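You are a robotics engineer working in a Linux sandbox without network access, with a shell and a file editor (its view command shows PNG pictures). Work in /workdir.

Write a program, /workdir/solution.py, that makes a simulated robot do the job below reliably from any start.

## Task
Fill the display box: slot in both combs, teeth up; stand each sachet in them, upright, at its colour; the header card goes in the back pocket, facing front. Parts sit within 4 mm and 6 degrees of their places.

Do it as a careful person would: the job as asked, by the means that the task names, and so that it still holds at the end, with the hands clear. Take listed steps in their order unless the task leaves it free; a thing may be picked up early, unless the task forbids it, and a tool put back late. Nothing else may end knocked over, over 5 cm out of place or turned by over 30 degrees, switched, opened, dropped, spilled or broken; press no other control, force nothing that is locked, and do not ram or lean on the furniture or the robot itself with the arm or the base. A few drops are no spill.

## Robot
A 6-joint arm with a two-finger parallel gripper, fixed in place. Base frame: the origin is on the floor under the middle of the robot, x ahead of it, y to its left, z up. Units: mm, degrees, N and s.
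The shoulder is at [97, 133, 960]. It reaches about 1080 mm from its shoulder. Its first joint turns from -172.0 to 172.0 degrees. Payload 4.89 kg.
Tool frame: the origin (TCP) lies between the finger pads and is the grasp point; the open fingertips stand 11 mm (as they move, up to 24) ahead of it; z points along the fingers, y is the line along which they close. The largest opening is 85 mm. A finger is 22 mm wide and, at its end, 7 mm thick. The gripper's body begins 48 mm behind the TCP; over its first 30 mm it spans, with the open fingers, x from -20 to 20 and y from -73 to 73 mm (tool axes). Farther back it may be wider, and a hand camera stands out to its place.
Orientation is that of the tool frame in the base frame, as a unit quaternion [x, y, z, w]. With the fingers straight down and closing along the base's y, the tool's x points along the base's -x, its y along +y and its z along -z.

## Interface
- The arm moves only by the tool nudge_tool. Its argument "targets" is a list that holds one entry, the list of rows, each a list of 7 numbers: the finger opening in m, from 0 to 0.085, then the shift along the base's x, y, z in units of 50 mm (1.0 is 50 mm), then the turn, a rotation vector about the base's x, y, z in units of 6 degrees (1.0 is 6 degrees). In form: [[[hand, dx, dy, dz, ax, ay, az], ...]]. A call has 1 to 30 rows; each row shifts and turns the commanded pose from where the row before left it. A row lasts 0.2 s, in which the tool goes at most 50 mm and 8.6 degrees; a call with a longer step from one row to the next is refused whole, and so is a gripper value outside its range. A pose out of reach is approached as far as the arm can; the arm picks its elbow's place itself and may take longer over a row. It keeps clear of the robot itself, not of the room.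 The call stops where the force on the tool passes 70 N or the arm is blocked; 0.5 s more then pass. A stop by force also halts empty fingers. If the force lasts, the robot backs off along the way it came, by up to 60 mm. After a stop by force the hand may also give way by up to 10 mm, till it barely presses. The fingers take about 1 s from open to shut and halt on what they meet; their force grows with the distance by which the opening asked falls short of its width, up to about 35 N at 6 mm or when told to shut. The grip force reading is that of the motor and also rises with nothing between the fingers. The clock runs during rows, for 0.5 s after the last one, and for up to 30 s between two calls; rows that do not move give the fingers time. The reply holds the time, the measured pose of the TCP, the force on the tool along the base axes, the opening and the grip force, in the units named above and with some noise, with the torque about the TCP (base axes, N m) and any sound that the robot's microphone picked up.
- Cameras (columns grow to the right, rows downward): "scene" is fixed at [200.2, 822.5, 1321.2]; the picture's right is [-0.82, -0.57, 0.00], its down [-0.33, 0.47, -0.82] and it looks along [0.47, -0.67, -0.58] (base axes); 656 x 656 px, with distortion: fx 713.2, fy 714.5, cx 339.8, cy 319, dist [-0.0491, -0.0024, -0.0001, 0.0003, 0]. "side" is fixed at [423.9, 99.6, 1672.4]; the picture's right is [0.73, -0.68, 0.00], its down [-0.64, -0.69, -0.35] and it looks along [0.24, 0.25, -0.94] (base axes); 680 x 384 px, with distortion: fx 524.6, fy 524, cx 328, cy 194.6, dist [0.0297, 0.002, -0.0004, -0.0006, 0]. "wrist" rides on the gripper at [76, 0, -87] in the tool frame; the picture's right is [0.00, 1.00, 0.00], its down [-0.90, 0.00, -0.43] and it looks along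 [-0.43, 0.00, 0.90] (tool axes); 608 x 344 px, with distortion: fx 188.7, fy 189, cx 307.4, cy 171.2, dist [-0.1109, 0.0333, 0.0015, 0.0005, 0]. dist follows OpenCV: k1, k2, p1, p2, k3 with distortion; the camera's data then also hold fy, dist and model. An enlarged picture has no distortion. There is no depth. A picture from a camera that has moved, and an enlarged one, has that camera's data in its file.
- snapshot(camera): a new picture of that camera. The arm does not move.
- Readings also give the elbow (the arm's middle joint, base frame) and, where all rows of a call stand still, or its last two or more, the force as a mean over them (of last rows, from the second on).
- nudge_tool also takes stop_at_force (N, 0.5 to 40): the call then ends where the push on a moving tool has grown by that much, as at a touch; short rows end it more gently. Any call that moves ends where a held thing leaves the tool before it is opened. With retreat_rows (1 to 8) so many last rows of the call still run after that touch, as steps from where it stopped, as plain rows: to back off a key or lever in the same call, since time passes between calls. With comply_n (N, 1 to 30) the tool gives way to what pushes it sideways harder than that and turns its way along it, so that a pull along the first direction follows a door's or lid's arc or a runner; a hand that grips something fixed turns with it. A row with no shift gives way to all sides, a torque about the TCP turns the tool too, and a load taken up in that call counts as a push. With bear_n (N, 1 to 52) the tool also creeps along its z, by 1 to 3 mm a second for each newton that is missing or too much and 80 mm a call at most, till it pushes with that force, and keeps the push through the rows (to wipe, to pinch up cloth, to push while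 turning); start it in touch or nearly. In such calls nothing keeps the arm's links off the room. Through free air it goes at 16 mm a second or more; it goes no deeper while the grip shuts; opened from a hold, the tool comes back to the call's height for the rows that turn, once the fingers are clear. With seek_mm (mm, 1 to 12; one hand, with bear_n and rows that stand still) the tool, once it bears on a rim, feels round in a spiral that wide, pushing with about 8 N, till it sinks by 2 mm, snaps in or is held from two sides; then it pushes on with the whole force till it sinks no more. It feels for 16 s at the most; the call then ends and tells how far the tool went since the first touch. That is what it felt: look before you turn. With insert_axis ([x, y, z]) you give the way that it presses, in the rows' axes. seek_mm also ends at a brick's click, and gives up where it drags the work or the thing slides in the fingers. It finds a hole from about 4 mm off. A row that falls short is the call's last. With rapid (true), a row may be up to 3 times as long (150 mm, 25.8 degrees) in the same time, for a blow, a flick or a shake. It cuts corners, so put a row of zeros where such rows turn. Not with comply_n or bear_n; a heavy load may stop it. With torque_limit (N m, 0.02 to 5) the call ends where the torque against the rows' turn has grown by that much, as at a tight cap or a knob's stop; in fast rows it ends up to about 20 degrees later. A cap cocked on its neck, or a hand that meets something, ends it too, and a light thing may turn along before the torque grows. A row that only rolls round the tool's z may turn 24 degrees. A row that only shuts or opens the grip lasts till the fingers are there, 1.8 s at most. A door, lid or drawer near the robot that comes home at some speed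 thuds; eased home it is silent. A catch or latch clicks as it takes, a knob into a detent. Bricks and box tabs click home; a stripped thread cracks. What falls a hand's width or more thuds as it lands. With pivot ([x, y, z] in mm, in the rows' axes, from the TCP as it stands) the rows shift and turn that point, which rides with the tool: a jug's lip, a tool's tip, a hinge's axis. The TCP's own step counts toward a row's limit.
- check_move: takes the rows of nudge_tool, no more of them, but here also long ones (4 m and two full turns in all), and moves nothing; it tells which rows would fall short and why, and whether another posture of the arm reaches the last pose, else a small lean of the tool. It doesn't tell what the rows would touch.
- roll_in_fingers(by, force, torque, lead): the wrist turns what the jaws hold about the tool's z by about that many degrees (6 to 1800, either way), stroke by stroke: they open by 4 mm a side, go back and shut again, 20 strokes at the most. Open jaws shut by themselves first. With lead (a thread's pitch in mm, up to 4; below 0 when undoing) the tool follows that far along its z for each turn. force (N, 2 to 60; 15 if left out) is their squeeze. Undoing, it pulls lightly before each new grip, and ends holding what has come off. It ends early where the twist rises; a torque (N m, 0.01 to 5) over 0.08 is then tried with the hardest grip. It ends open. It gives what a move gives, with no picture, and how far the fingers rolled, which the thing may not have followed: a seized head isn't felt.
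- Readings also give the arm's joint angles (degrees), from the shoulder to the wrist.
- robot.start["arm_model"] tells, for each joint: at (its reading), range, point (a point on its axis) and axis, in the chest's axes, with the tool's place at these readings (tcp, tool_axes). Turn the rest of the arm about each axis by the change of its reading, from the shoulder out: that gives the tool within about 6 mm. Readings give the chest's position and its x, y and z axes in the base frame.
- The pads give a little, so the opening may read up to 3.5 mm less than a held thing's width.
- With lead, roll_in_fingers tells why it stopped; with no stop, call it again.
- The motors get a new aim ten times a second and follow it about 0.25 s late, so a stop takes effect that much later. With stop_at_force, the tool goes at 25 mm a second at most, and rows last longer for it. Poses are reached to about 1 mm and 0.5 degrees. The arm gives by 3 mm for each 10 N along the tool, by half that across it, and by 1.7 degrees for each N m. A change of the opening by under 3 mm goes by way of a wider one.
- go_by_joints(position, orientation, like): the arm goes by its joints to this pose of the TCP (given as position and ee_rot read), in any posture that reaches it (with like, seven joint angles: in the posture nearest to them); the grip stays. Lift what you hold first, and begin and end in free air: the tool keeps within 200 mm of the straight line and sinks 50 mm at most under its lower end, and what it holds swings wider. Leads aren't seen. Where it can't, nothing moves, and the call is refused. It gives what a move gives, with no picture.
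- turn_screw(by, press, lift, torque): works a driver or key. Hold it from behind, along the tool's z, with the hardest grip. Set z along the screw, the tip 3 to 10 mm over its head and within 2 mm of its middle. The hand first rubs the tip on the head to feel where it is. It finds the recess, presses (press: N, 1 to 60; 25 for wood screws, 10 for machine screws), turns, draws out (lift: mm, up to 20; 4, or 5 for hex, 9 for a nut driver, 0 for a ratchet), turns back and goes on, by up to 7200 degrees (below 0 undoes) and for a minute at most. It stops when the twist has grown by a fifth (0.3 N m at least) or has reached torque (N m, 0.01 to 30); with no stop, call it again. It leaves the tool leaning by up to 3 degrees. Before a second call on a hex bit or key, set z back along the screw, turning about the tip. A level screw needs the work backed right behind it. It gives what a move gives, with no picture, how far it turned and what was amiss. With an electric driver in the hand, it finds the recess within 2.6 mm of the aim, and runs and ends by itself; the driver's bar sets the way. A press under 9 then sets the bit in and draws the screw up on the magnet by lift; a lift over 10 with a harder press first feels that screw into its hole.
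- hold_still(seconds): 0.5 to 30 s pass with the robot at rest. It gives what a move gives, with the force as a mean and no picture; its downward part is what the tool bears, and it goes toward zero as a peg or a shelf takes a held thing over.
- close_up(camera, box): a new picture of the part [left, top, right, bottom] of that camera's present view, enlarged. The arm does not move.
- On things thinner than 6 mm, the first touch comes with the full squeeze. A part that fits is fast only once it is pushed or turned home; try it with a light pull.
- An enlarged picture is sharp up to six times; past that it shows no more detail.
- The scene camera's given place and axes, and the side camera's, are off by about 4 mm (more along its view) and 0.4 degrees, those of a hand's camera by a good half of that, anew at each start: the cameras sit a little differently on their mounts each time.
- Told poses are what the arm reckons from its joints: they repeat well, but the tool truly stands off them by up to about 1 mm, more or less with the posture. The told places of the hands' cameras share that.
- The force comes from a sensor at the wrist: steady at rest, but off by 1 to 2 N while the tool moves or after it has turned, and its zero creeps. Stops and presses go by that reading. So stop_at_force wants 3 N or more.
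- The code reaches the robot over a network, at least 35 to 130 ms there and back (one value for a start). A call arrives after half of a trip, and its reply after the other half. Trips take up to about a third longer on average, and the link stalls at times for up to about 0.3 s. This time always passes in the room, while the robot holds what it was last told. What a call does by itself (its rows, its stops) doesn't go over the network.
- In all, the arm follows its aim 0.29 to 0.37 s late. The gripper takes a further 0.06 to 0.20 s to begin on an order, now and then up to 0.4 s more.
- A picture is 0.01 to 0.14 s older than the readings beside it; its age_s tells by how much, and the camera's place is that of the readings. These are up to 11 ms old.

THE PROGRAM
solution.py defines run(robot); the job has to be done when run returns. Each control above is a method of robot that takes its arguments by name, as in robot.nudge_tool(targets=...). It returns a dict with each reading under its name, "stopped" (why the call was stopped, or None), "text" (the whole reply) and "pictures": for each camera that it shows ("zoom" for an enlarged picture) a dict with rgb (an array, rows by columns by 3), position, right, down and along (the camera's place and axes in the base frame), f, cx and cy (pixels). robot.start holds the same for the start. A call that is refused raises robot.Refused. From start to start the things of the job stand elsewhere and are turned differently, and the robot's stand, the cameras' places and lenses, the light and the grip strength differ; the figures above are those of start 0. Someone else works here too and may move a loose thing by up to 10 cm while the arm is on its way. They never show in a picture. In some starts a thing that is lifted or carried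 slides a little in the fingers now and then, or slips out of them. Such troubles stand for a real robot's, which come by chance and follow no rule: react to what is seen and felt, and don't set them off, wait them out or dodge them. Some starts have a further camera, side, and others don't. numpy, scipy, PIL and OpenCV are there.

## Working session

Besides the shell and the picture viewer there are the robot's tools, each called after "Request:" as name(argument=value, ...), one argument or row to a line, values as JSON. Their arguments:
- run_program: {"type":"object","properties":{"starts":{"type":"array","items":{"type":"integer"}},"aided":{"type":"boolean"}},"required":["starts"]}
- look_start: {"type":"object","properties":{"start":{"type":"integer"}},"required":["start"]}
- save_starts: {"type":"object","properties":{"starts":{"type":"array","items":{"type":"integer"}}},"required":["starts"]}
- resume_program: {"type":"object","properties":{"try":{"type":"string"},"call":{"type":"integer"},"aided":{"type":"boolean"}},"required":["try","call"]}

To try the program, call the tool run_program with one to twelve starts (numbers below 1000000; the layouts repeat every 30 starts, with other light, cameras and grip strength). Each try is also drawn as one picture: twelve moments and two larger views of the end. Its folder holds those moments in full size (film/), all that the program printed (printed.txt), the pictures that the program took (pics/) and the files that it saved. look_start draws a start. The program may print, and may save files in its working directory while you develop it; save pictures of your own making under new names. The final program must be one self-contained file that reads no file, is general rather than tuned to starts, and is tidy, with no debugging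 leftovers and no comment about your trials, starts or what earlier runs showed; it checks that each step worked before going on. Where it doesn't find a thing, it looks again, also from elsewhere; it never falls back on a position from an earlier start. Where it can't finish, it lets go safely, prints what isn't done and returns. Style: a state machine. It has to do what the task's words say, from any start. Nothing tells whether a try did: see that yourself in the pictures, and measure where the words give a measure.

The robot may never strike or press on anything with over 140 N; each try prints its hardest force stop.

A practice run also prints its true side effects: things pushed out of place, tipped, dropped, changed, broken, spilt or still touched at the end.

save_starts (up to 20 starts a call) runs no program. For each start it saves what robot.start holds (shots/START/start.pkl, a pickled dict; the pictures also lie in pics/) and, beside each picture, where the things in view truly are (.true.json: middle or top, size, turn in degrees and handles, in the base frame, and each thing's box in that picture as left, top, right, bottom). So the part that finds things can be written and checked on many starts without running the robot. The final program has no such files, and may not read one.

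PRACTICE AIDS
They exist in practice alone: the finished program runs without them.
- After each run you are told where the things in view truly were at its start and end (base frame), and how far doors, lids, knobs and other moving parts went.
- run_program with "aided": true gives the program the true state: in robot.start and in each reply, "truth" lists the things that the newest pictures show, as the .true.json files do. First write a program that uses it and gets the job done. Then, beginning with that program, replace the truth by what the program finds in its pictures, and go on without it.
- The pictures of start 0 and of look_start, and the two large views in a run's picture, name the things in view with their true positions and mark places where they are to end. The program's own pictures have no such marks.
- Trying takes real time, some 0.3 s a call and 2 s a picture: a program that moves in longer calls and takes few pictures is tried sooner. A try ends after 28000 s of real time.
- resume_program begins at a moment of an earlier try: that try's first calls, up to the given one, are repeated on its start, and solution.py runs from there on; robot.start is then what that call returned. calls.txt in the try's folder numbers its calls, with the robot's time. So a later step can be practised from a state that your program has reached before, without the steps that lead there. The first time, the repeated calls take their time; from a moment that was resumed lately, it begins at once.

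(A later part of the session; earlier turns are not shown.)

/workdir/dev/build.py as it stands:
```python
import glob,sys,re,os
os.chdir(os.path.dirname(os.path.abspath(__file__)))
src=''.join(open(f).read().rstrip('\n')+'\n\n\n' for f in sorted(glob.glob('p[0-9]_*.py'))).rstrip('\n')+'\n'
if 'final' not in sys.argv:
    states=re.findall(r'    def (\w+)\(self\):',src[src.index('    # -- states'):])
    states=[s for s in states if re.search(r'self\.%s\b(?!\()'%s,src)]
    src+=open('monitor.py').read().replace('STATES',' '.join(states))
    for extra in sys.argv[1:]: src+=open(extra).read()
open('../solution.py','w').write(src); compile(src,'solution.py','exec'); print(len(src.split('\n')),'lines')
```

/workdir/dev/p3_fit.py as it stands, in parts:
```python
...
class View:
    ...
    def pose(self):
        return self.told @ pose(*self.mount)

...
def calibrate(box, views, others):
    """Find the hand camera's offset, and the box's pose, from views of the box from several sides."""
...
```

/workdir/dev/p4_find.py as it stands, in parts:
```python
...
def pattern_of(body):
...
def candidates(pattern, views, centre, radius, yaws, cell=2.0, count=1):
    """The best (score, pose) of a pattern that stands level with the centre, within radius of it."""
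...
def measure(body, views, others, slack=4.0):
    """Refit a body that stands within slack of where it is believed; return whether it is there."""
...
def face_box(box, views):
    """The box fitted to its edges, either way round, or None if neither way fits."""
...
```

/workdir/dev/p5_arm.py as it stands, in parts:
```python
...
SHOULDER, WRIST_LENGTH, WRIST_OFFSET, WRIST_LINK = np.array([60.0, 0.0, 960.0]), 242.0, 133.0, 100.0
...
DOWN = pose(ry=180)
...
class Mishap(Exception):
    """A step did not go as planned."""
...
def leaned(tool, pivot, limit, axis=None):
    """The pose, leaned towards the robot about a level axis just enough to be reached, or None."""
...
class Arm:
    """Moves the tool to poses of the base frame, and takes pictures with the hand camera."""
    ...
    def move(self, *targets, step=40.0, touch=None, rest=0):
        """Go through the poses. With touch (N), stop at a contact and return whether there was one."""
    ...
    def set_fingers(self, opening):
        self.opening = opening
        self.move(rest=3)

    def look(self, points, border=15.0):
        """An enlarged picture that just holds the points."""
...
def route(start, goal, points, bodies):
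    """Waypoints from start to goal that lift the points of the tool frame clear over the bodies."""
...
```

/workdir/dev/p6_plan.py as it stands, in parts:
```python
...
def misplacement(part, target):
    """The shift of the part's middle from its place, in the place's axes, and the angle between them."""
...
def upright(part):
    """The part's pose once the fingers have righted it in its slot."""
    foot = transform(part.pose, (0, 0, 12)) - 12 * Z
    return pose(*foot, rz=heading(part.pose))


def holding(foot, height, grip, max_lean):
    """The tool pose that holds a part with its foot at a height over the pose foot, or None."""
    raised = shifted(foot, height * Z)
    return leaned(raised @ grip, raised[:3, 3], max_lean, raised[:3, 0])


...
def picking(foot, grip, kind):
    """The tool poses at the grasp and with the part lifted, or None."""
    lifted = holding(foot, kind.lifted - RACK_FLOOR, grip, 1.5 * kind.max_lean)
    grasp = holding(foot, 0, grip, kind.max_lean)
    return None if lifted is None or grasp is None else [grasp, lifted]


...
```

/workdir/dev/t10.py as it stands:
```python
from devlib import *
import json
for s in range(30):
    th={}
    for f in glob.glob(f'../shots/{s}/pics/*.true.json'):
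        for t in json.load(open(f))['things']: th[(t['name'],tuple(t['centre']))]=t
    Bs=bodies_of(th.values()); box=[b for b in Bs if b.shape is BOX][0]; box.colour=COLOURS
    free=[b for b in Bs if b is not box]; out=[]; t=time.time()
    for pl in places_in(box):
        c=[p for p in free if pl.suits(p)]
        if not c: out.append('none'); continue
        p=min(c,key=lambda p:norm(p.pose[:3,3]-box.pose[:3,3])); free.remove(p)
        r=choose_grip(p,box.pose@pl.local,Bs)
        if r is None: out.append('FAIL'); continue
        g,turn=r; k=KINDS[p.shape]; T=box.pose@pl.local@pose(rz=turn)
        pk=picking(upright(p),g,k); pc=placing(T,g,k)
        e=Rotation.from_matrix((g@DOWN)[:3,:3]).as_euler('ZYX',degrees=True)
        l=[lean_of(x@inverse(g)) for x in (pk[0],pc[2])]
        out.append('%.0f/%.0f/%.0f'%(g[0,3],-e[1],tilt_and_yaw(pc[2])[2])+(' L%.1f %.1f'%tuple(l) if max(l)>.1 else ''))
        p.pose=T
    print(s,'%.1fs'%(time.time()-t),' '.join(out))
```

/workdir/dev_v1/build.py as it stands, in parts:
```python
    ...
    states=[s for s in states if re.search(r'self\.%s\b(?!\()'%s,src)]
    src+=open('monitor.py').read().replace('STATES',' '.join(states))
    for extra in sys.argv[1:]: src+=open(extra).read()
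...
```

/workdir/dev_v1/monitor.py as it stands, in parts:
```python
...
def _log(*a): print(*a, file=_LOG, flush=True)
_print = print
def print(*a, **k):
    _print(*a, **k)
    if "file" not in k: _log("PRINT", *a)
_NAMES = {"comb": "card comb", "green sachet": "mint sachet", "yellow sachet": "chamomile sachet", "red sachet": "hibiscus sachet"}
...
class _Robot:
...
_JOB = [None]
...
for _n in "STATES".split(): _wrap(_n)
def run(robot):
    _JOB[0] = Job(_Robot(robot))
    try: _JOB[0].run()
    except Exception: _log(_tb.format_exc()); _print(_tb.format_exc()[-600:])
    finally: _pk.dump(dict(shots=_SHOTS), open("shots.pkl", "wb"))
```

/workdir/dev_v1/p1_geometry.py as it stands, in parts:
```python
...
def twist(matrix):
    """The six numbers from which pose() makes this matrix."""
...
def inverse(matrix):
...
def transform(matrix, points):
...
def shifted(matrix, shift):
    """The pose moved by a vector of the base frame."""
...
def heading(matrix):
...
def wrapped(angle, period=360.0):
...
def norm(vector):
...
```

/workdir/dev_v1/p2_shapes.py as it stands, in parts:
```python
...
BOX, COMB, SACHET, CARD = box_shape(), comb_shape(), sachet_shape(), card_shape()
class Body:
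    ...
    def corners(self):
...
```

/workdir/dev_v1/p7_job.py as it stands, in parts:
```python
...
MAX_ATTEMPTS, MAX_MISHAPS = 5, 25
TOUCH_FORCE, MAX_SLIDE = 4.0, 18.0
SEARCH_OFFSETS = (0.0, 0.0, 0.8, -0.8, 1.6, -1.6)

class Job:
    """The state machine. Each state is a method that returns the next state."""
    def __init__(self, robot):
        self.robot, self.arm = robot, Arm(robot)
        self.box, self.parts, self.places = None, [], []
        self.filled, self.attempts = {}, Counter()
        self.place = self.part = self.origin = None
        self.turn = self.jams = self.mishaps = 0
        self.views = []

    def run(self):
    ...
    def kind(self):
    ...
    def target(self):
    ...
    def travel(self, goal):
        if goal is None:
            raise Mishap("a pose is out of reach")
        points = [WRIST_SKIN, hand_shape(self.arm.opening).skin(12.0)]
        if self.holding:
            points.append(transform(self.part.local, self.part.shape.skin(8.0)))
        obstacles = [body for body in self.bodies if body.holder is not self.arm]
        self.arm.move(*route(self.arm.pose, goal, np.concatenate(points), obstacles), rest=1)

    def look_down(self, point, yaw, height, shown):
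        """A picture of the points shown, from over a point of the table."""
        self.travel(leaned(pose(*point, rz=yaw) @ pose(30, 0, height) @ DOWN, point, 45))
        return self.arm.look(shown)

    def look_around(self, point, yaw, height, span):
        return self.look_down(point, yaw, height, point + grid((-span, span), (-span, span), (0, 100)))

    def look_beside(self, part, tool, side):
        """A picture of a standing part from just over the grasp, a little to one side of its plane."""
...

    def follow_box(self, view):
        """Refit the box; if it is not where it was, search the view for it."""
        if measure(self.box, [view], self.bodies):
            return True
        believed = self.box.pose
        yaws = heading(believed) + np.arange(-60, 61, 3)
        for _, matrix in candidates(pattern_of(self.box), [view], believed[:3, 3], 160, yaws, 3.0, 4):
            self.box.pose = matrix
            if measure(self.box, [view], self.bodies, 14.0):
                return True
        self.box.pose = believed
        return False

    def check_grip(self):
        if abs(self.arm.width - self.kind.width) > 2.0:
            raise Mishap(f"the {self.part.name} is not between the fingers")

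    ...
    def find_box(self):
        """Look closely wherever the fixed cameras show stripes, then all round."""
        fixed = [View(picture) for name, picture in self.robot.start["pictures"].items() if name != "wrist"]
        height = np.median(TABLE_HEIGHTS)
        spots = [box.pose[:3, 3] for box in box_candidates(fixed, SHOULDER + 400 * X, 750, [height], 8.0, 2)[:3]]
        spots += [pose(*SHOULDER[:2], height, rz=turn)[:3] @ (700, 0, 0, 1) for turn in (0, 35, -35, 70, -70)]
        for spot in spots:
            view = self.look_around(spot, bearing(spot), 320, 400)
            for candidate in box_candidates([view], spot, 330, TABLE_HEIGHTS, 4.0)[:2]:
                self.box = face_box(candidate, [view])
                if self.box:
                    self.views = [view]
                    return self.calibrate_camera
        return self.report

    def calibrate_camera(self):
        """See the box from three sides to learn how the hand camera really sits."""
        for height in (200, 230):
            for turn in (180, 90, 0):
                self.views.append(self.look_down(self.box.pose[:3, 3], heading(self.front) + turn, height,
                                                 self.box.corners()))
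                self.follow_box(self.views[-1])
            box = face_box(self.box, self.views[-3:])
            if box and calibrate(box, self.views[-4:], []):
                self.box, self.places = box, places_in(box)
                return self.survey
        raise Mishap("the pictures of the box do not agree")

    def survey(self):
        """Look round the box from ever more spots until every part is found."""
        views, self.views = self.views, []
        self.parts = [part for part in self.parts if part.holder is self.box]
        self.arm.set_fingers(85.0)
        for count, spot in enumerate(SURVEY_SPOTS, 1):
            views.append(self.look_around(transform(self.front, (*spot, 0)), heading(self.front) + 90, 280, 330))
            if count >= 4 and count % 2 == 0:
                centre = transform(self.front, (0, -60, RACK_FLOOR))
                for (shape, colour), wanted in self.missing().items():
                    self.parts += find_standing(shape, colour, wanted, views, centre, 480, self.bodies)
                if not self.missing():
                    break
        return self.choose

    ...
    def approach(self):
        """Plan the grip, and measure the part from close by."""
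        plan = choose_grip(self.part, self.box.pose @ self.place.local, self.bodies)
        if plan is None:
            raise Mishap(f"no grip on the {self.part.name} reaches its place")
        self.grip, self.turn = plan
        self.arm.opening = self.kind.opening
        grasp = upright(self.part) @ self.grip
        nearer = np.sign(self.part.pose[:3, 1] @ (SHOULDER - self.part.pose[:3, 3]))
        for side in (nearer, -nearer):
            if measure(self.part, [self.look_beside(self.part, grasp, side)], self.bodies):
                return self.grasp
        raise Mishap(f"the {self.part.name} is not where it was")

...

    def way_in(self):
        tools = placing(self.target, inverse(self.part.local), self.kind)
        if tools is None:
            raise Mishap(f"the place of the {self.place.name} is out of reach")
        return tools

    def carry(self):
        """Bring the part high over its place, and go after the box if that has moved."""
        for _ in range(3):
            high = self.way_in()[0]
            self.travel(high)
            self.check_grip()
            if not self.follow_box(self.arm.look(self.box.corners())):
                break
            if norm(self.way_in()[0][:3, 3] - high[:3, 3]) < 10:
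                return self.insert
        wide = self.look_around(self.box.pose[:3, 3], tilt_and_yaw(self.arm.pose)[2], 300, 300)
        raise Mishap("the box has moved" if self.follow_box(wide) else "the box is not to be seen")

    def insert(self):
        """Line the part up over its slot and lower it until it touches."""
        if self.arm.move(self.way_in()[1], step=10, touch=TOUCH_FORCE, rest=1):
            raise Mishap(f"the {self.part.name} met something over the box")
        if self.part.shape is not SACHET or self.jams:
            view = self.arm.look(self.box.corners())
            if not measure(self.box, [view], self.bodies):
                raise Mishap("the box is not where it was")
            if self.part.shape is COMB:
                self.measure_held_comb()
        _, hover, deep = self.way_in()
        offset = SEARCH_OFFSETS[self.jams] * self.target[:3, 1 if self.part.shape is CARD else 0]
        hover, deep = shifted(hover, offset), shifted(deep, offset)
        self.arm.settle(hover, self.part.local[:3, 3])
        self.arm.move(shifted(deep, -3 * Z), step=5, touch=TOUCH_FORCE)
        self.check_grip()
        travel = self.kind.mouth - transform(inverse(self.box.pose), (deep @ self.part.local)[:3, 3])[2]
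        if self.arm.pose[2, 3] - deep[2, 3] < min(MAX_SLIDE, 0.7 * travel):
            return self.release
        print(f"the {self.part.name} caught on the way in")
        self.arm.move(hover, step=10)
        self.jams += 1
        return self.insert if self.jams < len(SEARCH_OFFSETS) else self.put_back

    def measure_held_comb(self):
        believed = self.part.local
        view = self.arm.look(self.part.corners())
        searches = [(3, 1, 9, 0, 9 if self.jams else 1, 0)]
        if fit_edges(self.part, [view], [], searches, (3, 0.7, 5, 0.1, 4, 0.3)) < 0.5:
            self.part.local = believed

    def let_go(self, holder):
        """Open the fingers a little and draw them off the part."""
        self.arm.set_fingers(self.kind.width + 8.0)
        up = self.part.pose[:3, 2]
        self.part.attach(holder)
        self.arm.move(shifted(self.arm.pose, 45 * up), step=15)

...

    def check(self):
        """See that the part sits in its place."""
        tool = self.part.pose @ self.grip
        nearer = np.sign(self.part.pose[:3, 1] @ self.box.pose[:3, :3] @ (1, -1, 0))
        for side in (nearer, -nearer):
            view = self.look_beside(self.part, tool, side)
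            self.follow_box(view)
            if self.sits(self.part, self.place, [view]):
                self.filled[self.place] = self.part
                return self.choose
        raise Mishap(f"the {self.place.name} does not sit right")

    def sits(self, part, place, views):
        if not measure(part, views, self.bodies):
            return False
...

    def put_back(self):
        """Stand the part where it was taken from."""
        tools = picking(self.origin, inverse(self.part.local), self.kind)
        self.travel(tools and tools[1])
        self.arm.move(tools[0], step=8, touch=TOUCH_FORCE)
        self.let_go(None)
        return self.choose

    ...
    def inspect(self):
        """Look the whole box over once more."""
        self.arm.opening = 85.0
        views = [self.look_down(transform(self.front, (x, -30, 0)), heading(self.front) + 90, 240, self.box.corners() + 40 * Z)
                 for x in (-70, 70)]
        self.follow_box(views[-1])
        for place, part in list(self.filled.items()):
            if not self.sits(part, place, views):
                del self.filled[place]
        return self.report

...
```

```bash
cd /workdir/dev && python3 - <<'EOF'
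s=open('p7_job.py').read()
def rep(a,b,new):
    global s
    i=s.index(a); j=s.index(b,i); s=s[:i]+new+s[j:]
s=s.replace('''TOUCH_FORCE, MAX_SLIDE = 4.0, 18.0
SEARCH_OFFSETS = (0.0, 0.0, 0.8, -0.8, 1.6, -1.6)''','''TOUCH_FORCE, MAX_SLIDE = 4.0, 18.0
SEARCH_STEPS = (0, 0, 1, -1, 2, -2)''')
s=s.replace("self.arm.move(*route(self.arm.pose,","self.arm.move(*route(self.arm.aim,")
rep('    def look_down(','    def look_around','''    def look_down(self, point, yaw, height, shown, pitch=0.0):
        """A picture of the points shown, from over a point of the table."""
        self.travel(leaned(pose(*point, rz=yaw) @ pose(ry=-pitch) @ pose(30, 0, height) @ DOWN, point, 45))
        return self.arm.look(shown)

''')
rep('    def follow_box','    def check_grip','''    def look_facing(self, part, side):
        """A picture of one face of a standing part, with both its ends."""
        foot = upright(part)
        point = transform(foot, (0, side * 0.5 * part.shape.size[2], 0))
        return self.look_down(point, heading(foot) - side * 90, part.shape.size[2] + 100, part.corners())

    def search_box(self, view):
        """Refit the box in a view that shows it whole; search the view if it is not where it was."""
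        believed = self.box.pose
        if measure(self.box, [view], self.bodies, 14.0):
            return True
        yaws = heading(believed) + np.arange(-60, 61, 3)
        for _, matrix in candidates(pattern_of(self.box), [view], believed[:3, 3], 160, yaws, 3.0, 4):
            self.box.pose = matrix
            if measure(self.box, [view], self.bodies, 14.0):
                return True
        self.box.pose = believed
        return False

    def sits(self, part, place, views):
        if not measure(part, views, self.bodies):
            return False
        shift, angle = misplacement(part, self.box.pose @ place.local)
        return norm(shift) < 4.0 and angle < 6.0

    def sits_seen_closely(self, part, place):
        nearer = near_side(part)
        for side in (nearer, -nearer):
            view = self.look_facing(part, side)
            measure(self.box, [view], self.bodies, 8.0)
            part.pose = self.box.pose @ place.local
            if self.sits(part, place, [view]):
                return True
        return False

''')
rep('''        """See the box from three''','''            if box and''','''        """See the box from several sides to learn how the hand camera really sits."""
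        for height in (200, 230):
            views = []
            for turn, pitch in ((180, 0), (120, 35), (60, 35), (0, 0), (90, 0)):
                views.append(self.look_down(self.box.pose[:3, 3], heading(self.front) + turn, height + pitch / 2,
                                            self.box.corners(), pitch))
                if not pitch:
                    self.search_box(views[-1])
            box = face_box(self.box, views[-2:])
''')
s=s.replace("calibrate(box, self.views[-4:], [])","calibrate(box, views, [])")
s=s.replace('''                    self.views = [view]
''','')
s=s.replace('''        views, self.views = self.views, []
''','''        views = []
''').replace('''        self.views = []
''','')
rep('''        nearer = np.sign(self.part.pose[:3, 1] @ (SHOULDER''','''    def way_in''','''        nearer = near_side(self.part)
        for side in (nearer, -nearer):
            views = [self.look_facing(self.part, nearer)] if self.part.shape is CARD else []
            views.append(self.look_beside(self.part, grasp, side))
            if any(measure(self.part, views, self.bodies, slack) for slack in (4.0, 12.0)):
                return self.grasp
        raise Mishap(f"the {self.part.name} is not where it was")

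    def grasp(self):
        self.origin = upright(self.part)
        tools = picking(self.origin, self.grip, self.kind)
        if tools is None:
            return self.approach
        grasp, lifted = tools
        self.travel(shifted(grasp, 42 * grasp[:3, :3] @ self.grip[2, :3]))
        if self.arm.move(grasp, step=10, touch=6.0):
            raise Mishap(f"the fingers met something at the {self.part.name}")
        self.arm.set_fingers(0.0)
        self.check_grip()
        in_plane = twist(self.grip @ inverse(self.arm.pose) @ self.origin) * (1, 0, 1, 0, 1, 0)
        self.part.holder, self.part.local, self.jams = self.arm, inverse(self.grip) @ pose(*in_plane), 0
        self.arm.move(shifted(self.arm.aim, 30 * Z), step=10)
        self.arm.move(lifted, step=25)
        self.check_grip()
        return self.carry

''')
rep('    def carry','    def measure_held_comb','''    def carry(self):
        """Bring the part high over its place, and see that the box is still there."""
        self.travel(self.way_in()[0])
        self.check_grip()
        return self.insert if measure(self.box, [self.arm.look(self.box.corners())], self.bodies) else self.follow_box

    def follow_box(self):
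        """Look for the box from higher up, the part still in the hand."""
        self.attempts[self.place] += 1
        for turn in (90, 45):
            if self.search_box(self.look_around(self.box.pose[:3, 3], heading(self.front) + turn, 280, 220)):
                return self.carry if self.attempts[self.place] <= MAX_ATTEMPTS else self.put_back
        raise Mishap("the box is not to be seen")

    def insert(self):
        """Line the part up over its slot, feel it through the mouth and lower it until it touches."""
        if self.arm.move(self.way_in()[1], step=10, touch=TOUCH_FORCE, rest=1):
            raise Mishap(f"the {self.part.name} met something over the box")
        if self.part.shape is not SACHET or self.jams:
            if not measure(self.box, [self.arm.look(self.box.corners())], self.bodies):
                raise Mishap("the box is not where it was")
            if self.part.shape is COMB:
                self.measure_held_comb()
        aside = SEARCH_STEPS[self.jams] * self.target[:3, :2] @ self.kind.search
        hover, inside, *way, deep = (shifted(tool, aside) for tool in self.way_in()[1:])
        self.arm.move(hover)
        if not (self.arm.move(inside, step=1.2, touch=TOUCH_FORCE) or way and self.arm.move(*way, step=2, touch=8.0)):
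            self.arm.move(shifted(deep, -3 * Z), step=3, touch=TOUCH_FORCE)
            if self.arm.pose[2, 3] - deep[2, 3] < MAX_SLIDE:
                self.check_grip()
                return self.release
        print(f"the {self.part.name} caught on the way in")
        self.arm.move(hover, step=10)
        self.check_grip()
        self.jams += 1
        return self.insert if self.jams < len(SEARCH_STEPS) else self.put_back

''')
s=s.replace("self.arm.move(shifted(self.arm.pose, 45 * up), step=15)","self.arm.move(shifted(self.arm.aim, 45 * up), step=15)")
rep('    def check(self)','    def put_back','''    def check(self):
        """See that the part sits in its place."""
        sits = False
        if self.part.shape is not CARD:
            free_side = np.sign(self.part.pose[:3, 1] @ self.box.pose[:3, :3] @ (1, -1, 0))
            view = self.look_beside(self.part, self.part.pose @ self.grip, free_side)
            measure(self.box, [view], self.bodies)
            sits = self.sits(self.part, self.place, [view])
        if not (sits or self.sits_seen_closely(self.part, self.place)):
            raise Mishap(f"the {self.place.name} does not sit right")
        self.filled[self.place] = self.part
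        return self.choose

''')
s=s.replace('''        self.follow_box(views[-1])
        for place, part in list(self.filled.items()):
            if not self.sits(part, place, views):''','''        self.search_box(views[-1])
        for place, part in list(self.filled.items()):
            if not (self.sits(part, place, views) or self.sits_seen_closely(part, place)):''')
open('p7_job.py','w').write(s)
s=open('p6_plan.py').read()
s=s.replace('''def holding(foot''','''def near_side(part):
    """The sign of the part's y that points to the robot."""
    return np.sign(part.pose[:3, 1] @ (SHOULDER - part.pose[:3, 3]))


def holding(foot''')
open('p6_plan.py','w').write(s)
s=open('monitor.py').read()
s=s.replace('''def run(robot):
    _JOB[0] = Job(_Robot(robot))
    try: _JOB[0].run()
''','''_move = Arm.move
def _mv(self, *targets, **k):
    r = _move(self, *targets, **k)
    if targets and not r: _log("      miss", twist(inverse(targets[-1]) @ self.pose)[:3], np.round(twist(inverse(targets[-1]) @ self.pose)[3:], 2).tolist())
    return r
Arm.move = _mv
def _judge(job):
    if not _TRUTH[0] or not job.box: return
    T = {}
    for cam in ("scene", "wrist"):
        for t in job.robot.snapshot(camera=cam)["truth"]: T[t["name"], tuple(np.round(t["centre"]))] = t
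    b = [t for t in T.values() if t["name"] == "display box"][0]
    B = pose(*b["centre"][:2], 720, rz=b["yaw"]); worst = [0, 0]; bad = []
    for p in job.places:
        name = _NAMES.get(p.name.split(" in ")[0].replace("back ", "").replace("front ", ""), p.name)
        c = transform(B @ p.local, p.shape.size * (0, 0, .5)); ts = [t for t in T.values() if t["name"] == name]
        if not ts: bad.append(p.name + " unseen"); continue
        t = min(ts, key=lambda t: norm(t["centre"] - c)); e = (t["centre"] - c) @ (B @ p.local)[:3, :3]
        yaw = wrapped(t.get("yaw", 0) - heading(B @ p.local), 360 if p.shape is CARD else 180)
        _log("  final", p.name, e, "tilt", t["tilt"], "yaw %.1f" % yaw)
        worst = np.maximum(worst, [norm(e), np.hypot(t["tilt"], yaw)])
        if norm(e) > 4 or np.hypot(t["tilt"], yaw) > 6: bad.append("%s %s %s/%.0f" % (p.name, e, t["tilt"], yaw))
    _log("TRUE", "BAD" if bad else "ok", worst, bad)
def run(robot):
    _JOB[0] = Job(_Robot(robot))
    try: _JOB[0].run(); _judge(_JOB[0])
''')
s=s.replace('''    _print(*a, **k)
    if "file" not in k: _log("PRINT", *a)''','''    if "file" in k: _print(*a, **k)
    else: _log("PRINT", *a)''')
open('monitor.py','w').write(s)
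EOF
sed -i 's/pc\[2\]/pc[-1]/g' t10.py && python3 build.py && python3 t10.py | awk '{print $1,$2,$(NF-2),$(NF-1),$NF, (/FAIL/?"FAIL":"")}' | paste - - - | column -t
```

```text
1341 linesbash: column: command not found
```

```bash
cd /workdir/dev && python3 build.py && python3 t10.py | awk '{print $1,$2,$(NF-2),$(NF-1),$NF, (/FAIL/?"FAIL":"")}' | paste - - -
```

```text
1341 lines
0 4.0s 0/0/46 0/0/46 0/0/136 	1 4.7s 0/0/43 -15/0/43 0/-25/133 	2 3.1s 0/0/47 0/0/47 0/0/-43 
3 2.9s 0/0/51 0/0/51 0/0/-39 	4 3.8s 0/0/46 0/0/46 -28/0/-44 	5 3.8s -28/-45/133 L0.0 4.5 
6 3.9s 0/0/45 0/0/45 0/-10/135 	7 3.1s 0/0/43 0/0/43 0/0/-47 	8 3.0s 0/0/64 0/0/64 0/0/-26 
9 3.2s 0/0/44 0/0/44 0/0/-46 	10 3.2s 0/0/44 0/0/44 0/0/-46 	11 3.8s 0/-25/136 L1.0 4.5 
12 3.5s 0/0/42 0/0/42 0/-15/132 	13 4.7s -55/-40/141 L1.0 3.5 	14 4.2s 0/0/47 0/0/47 0/0/-43 
15 4.6s 0/5/52 0/-10/-128 0/-15/142 	16 4.4s 0/0/58 0/0/58 0/0/-32 	17 5.2s 0/0/45 0/0/45 0/0/135 
18 5.2s 0/-15/134 L5.0 5.5 	19 4.0s 0/0/50 0/0/50 0/-10/140 	20 4.5s 0/5/44 0/5/44 0/-20/134 
21 3.9s 0/0/43 -15/0/43 0/-20/133 	22 4.9s -15/0/45 0/5/45 0/-25/135 	23 4.5s 0/0/42 0/0/42 0/0/-48 
24 4.5s 0/0/45 0/0/45 0/0/-45 	25 4.5s 0/0/46 0/0/46 0/-5/136 	26 4.2s 0/0/53 0/0/53 0/0/143 
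27 4.2s 0/0/47 0/0/47 0/0/137 	28 4.2s -15/0/47 0/0/47 0/0/-43 	29 4.4s 0/0/44 0/0/44 0/0/134 
```

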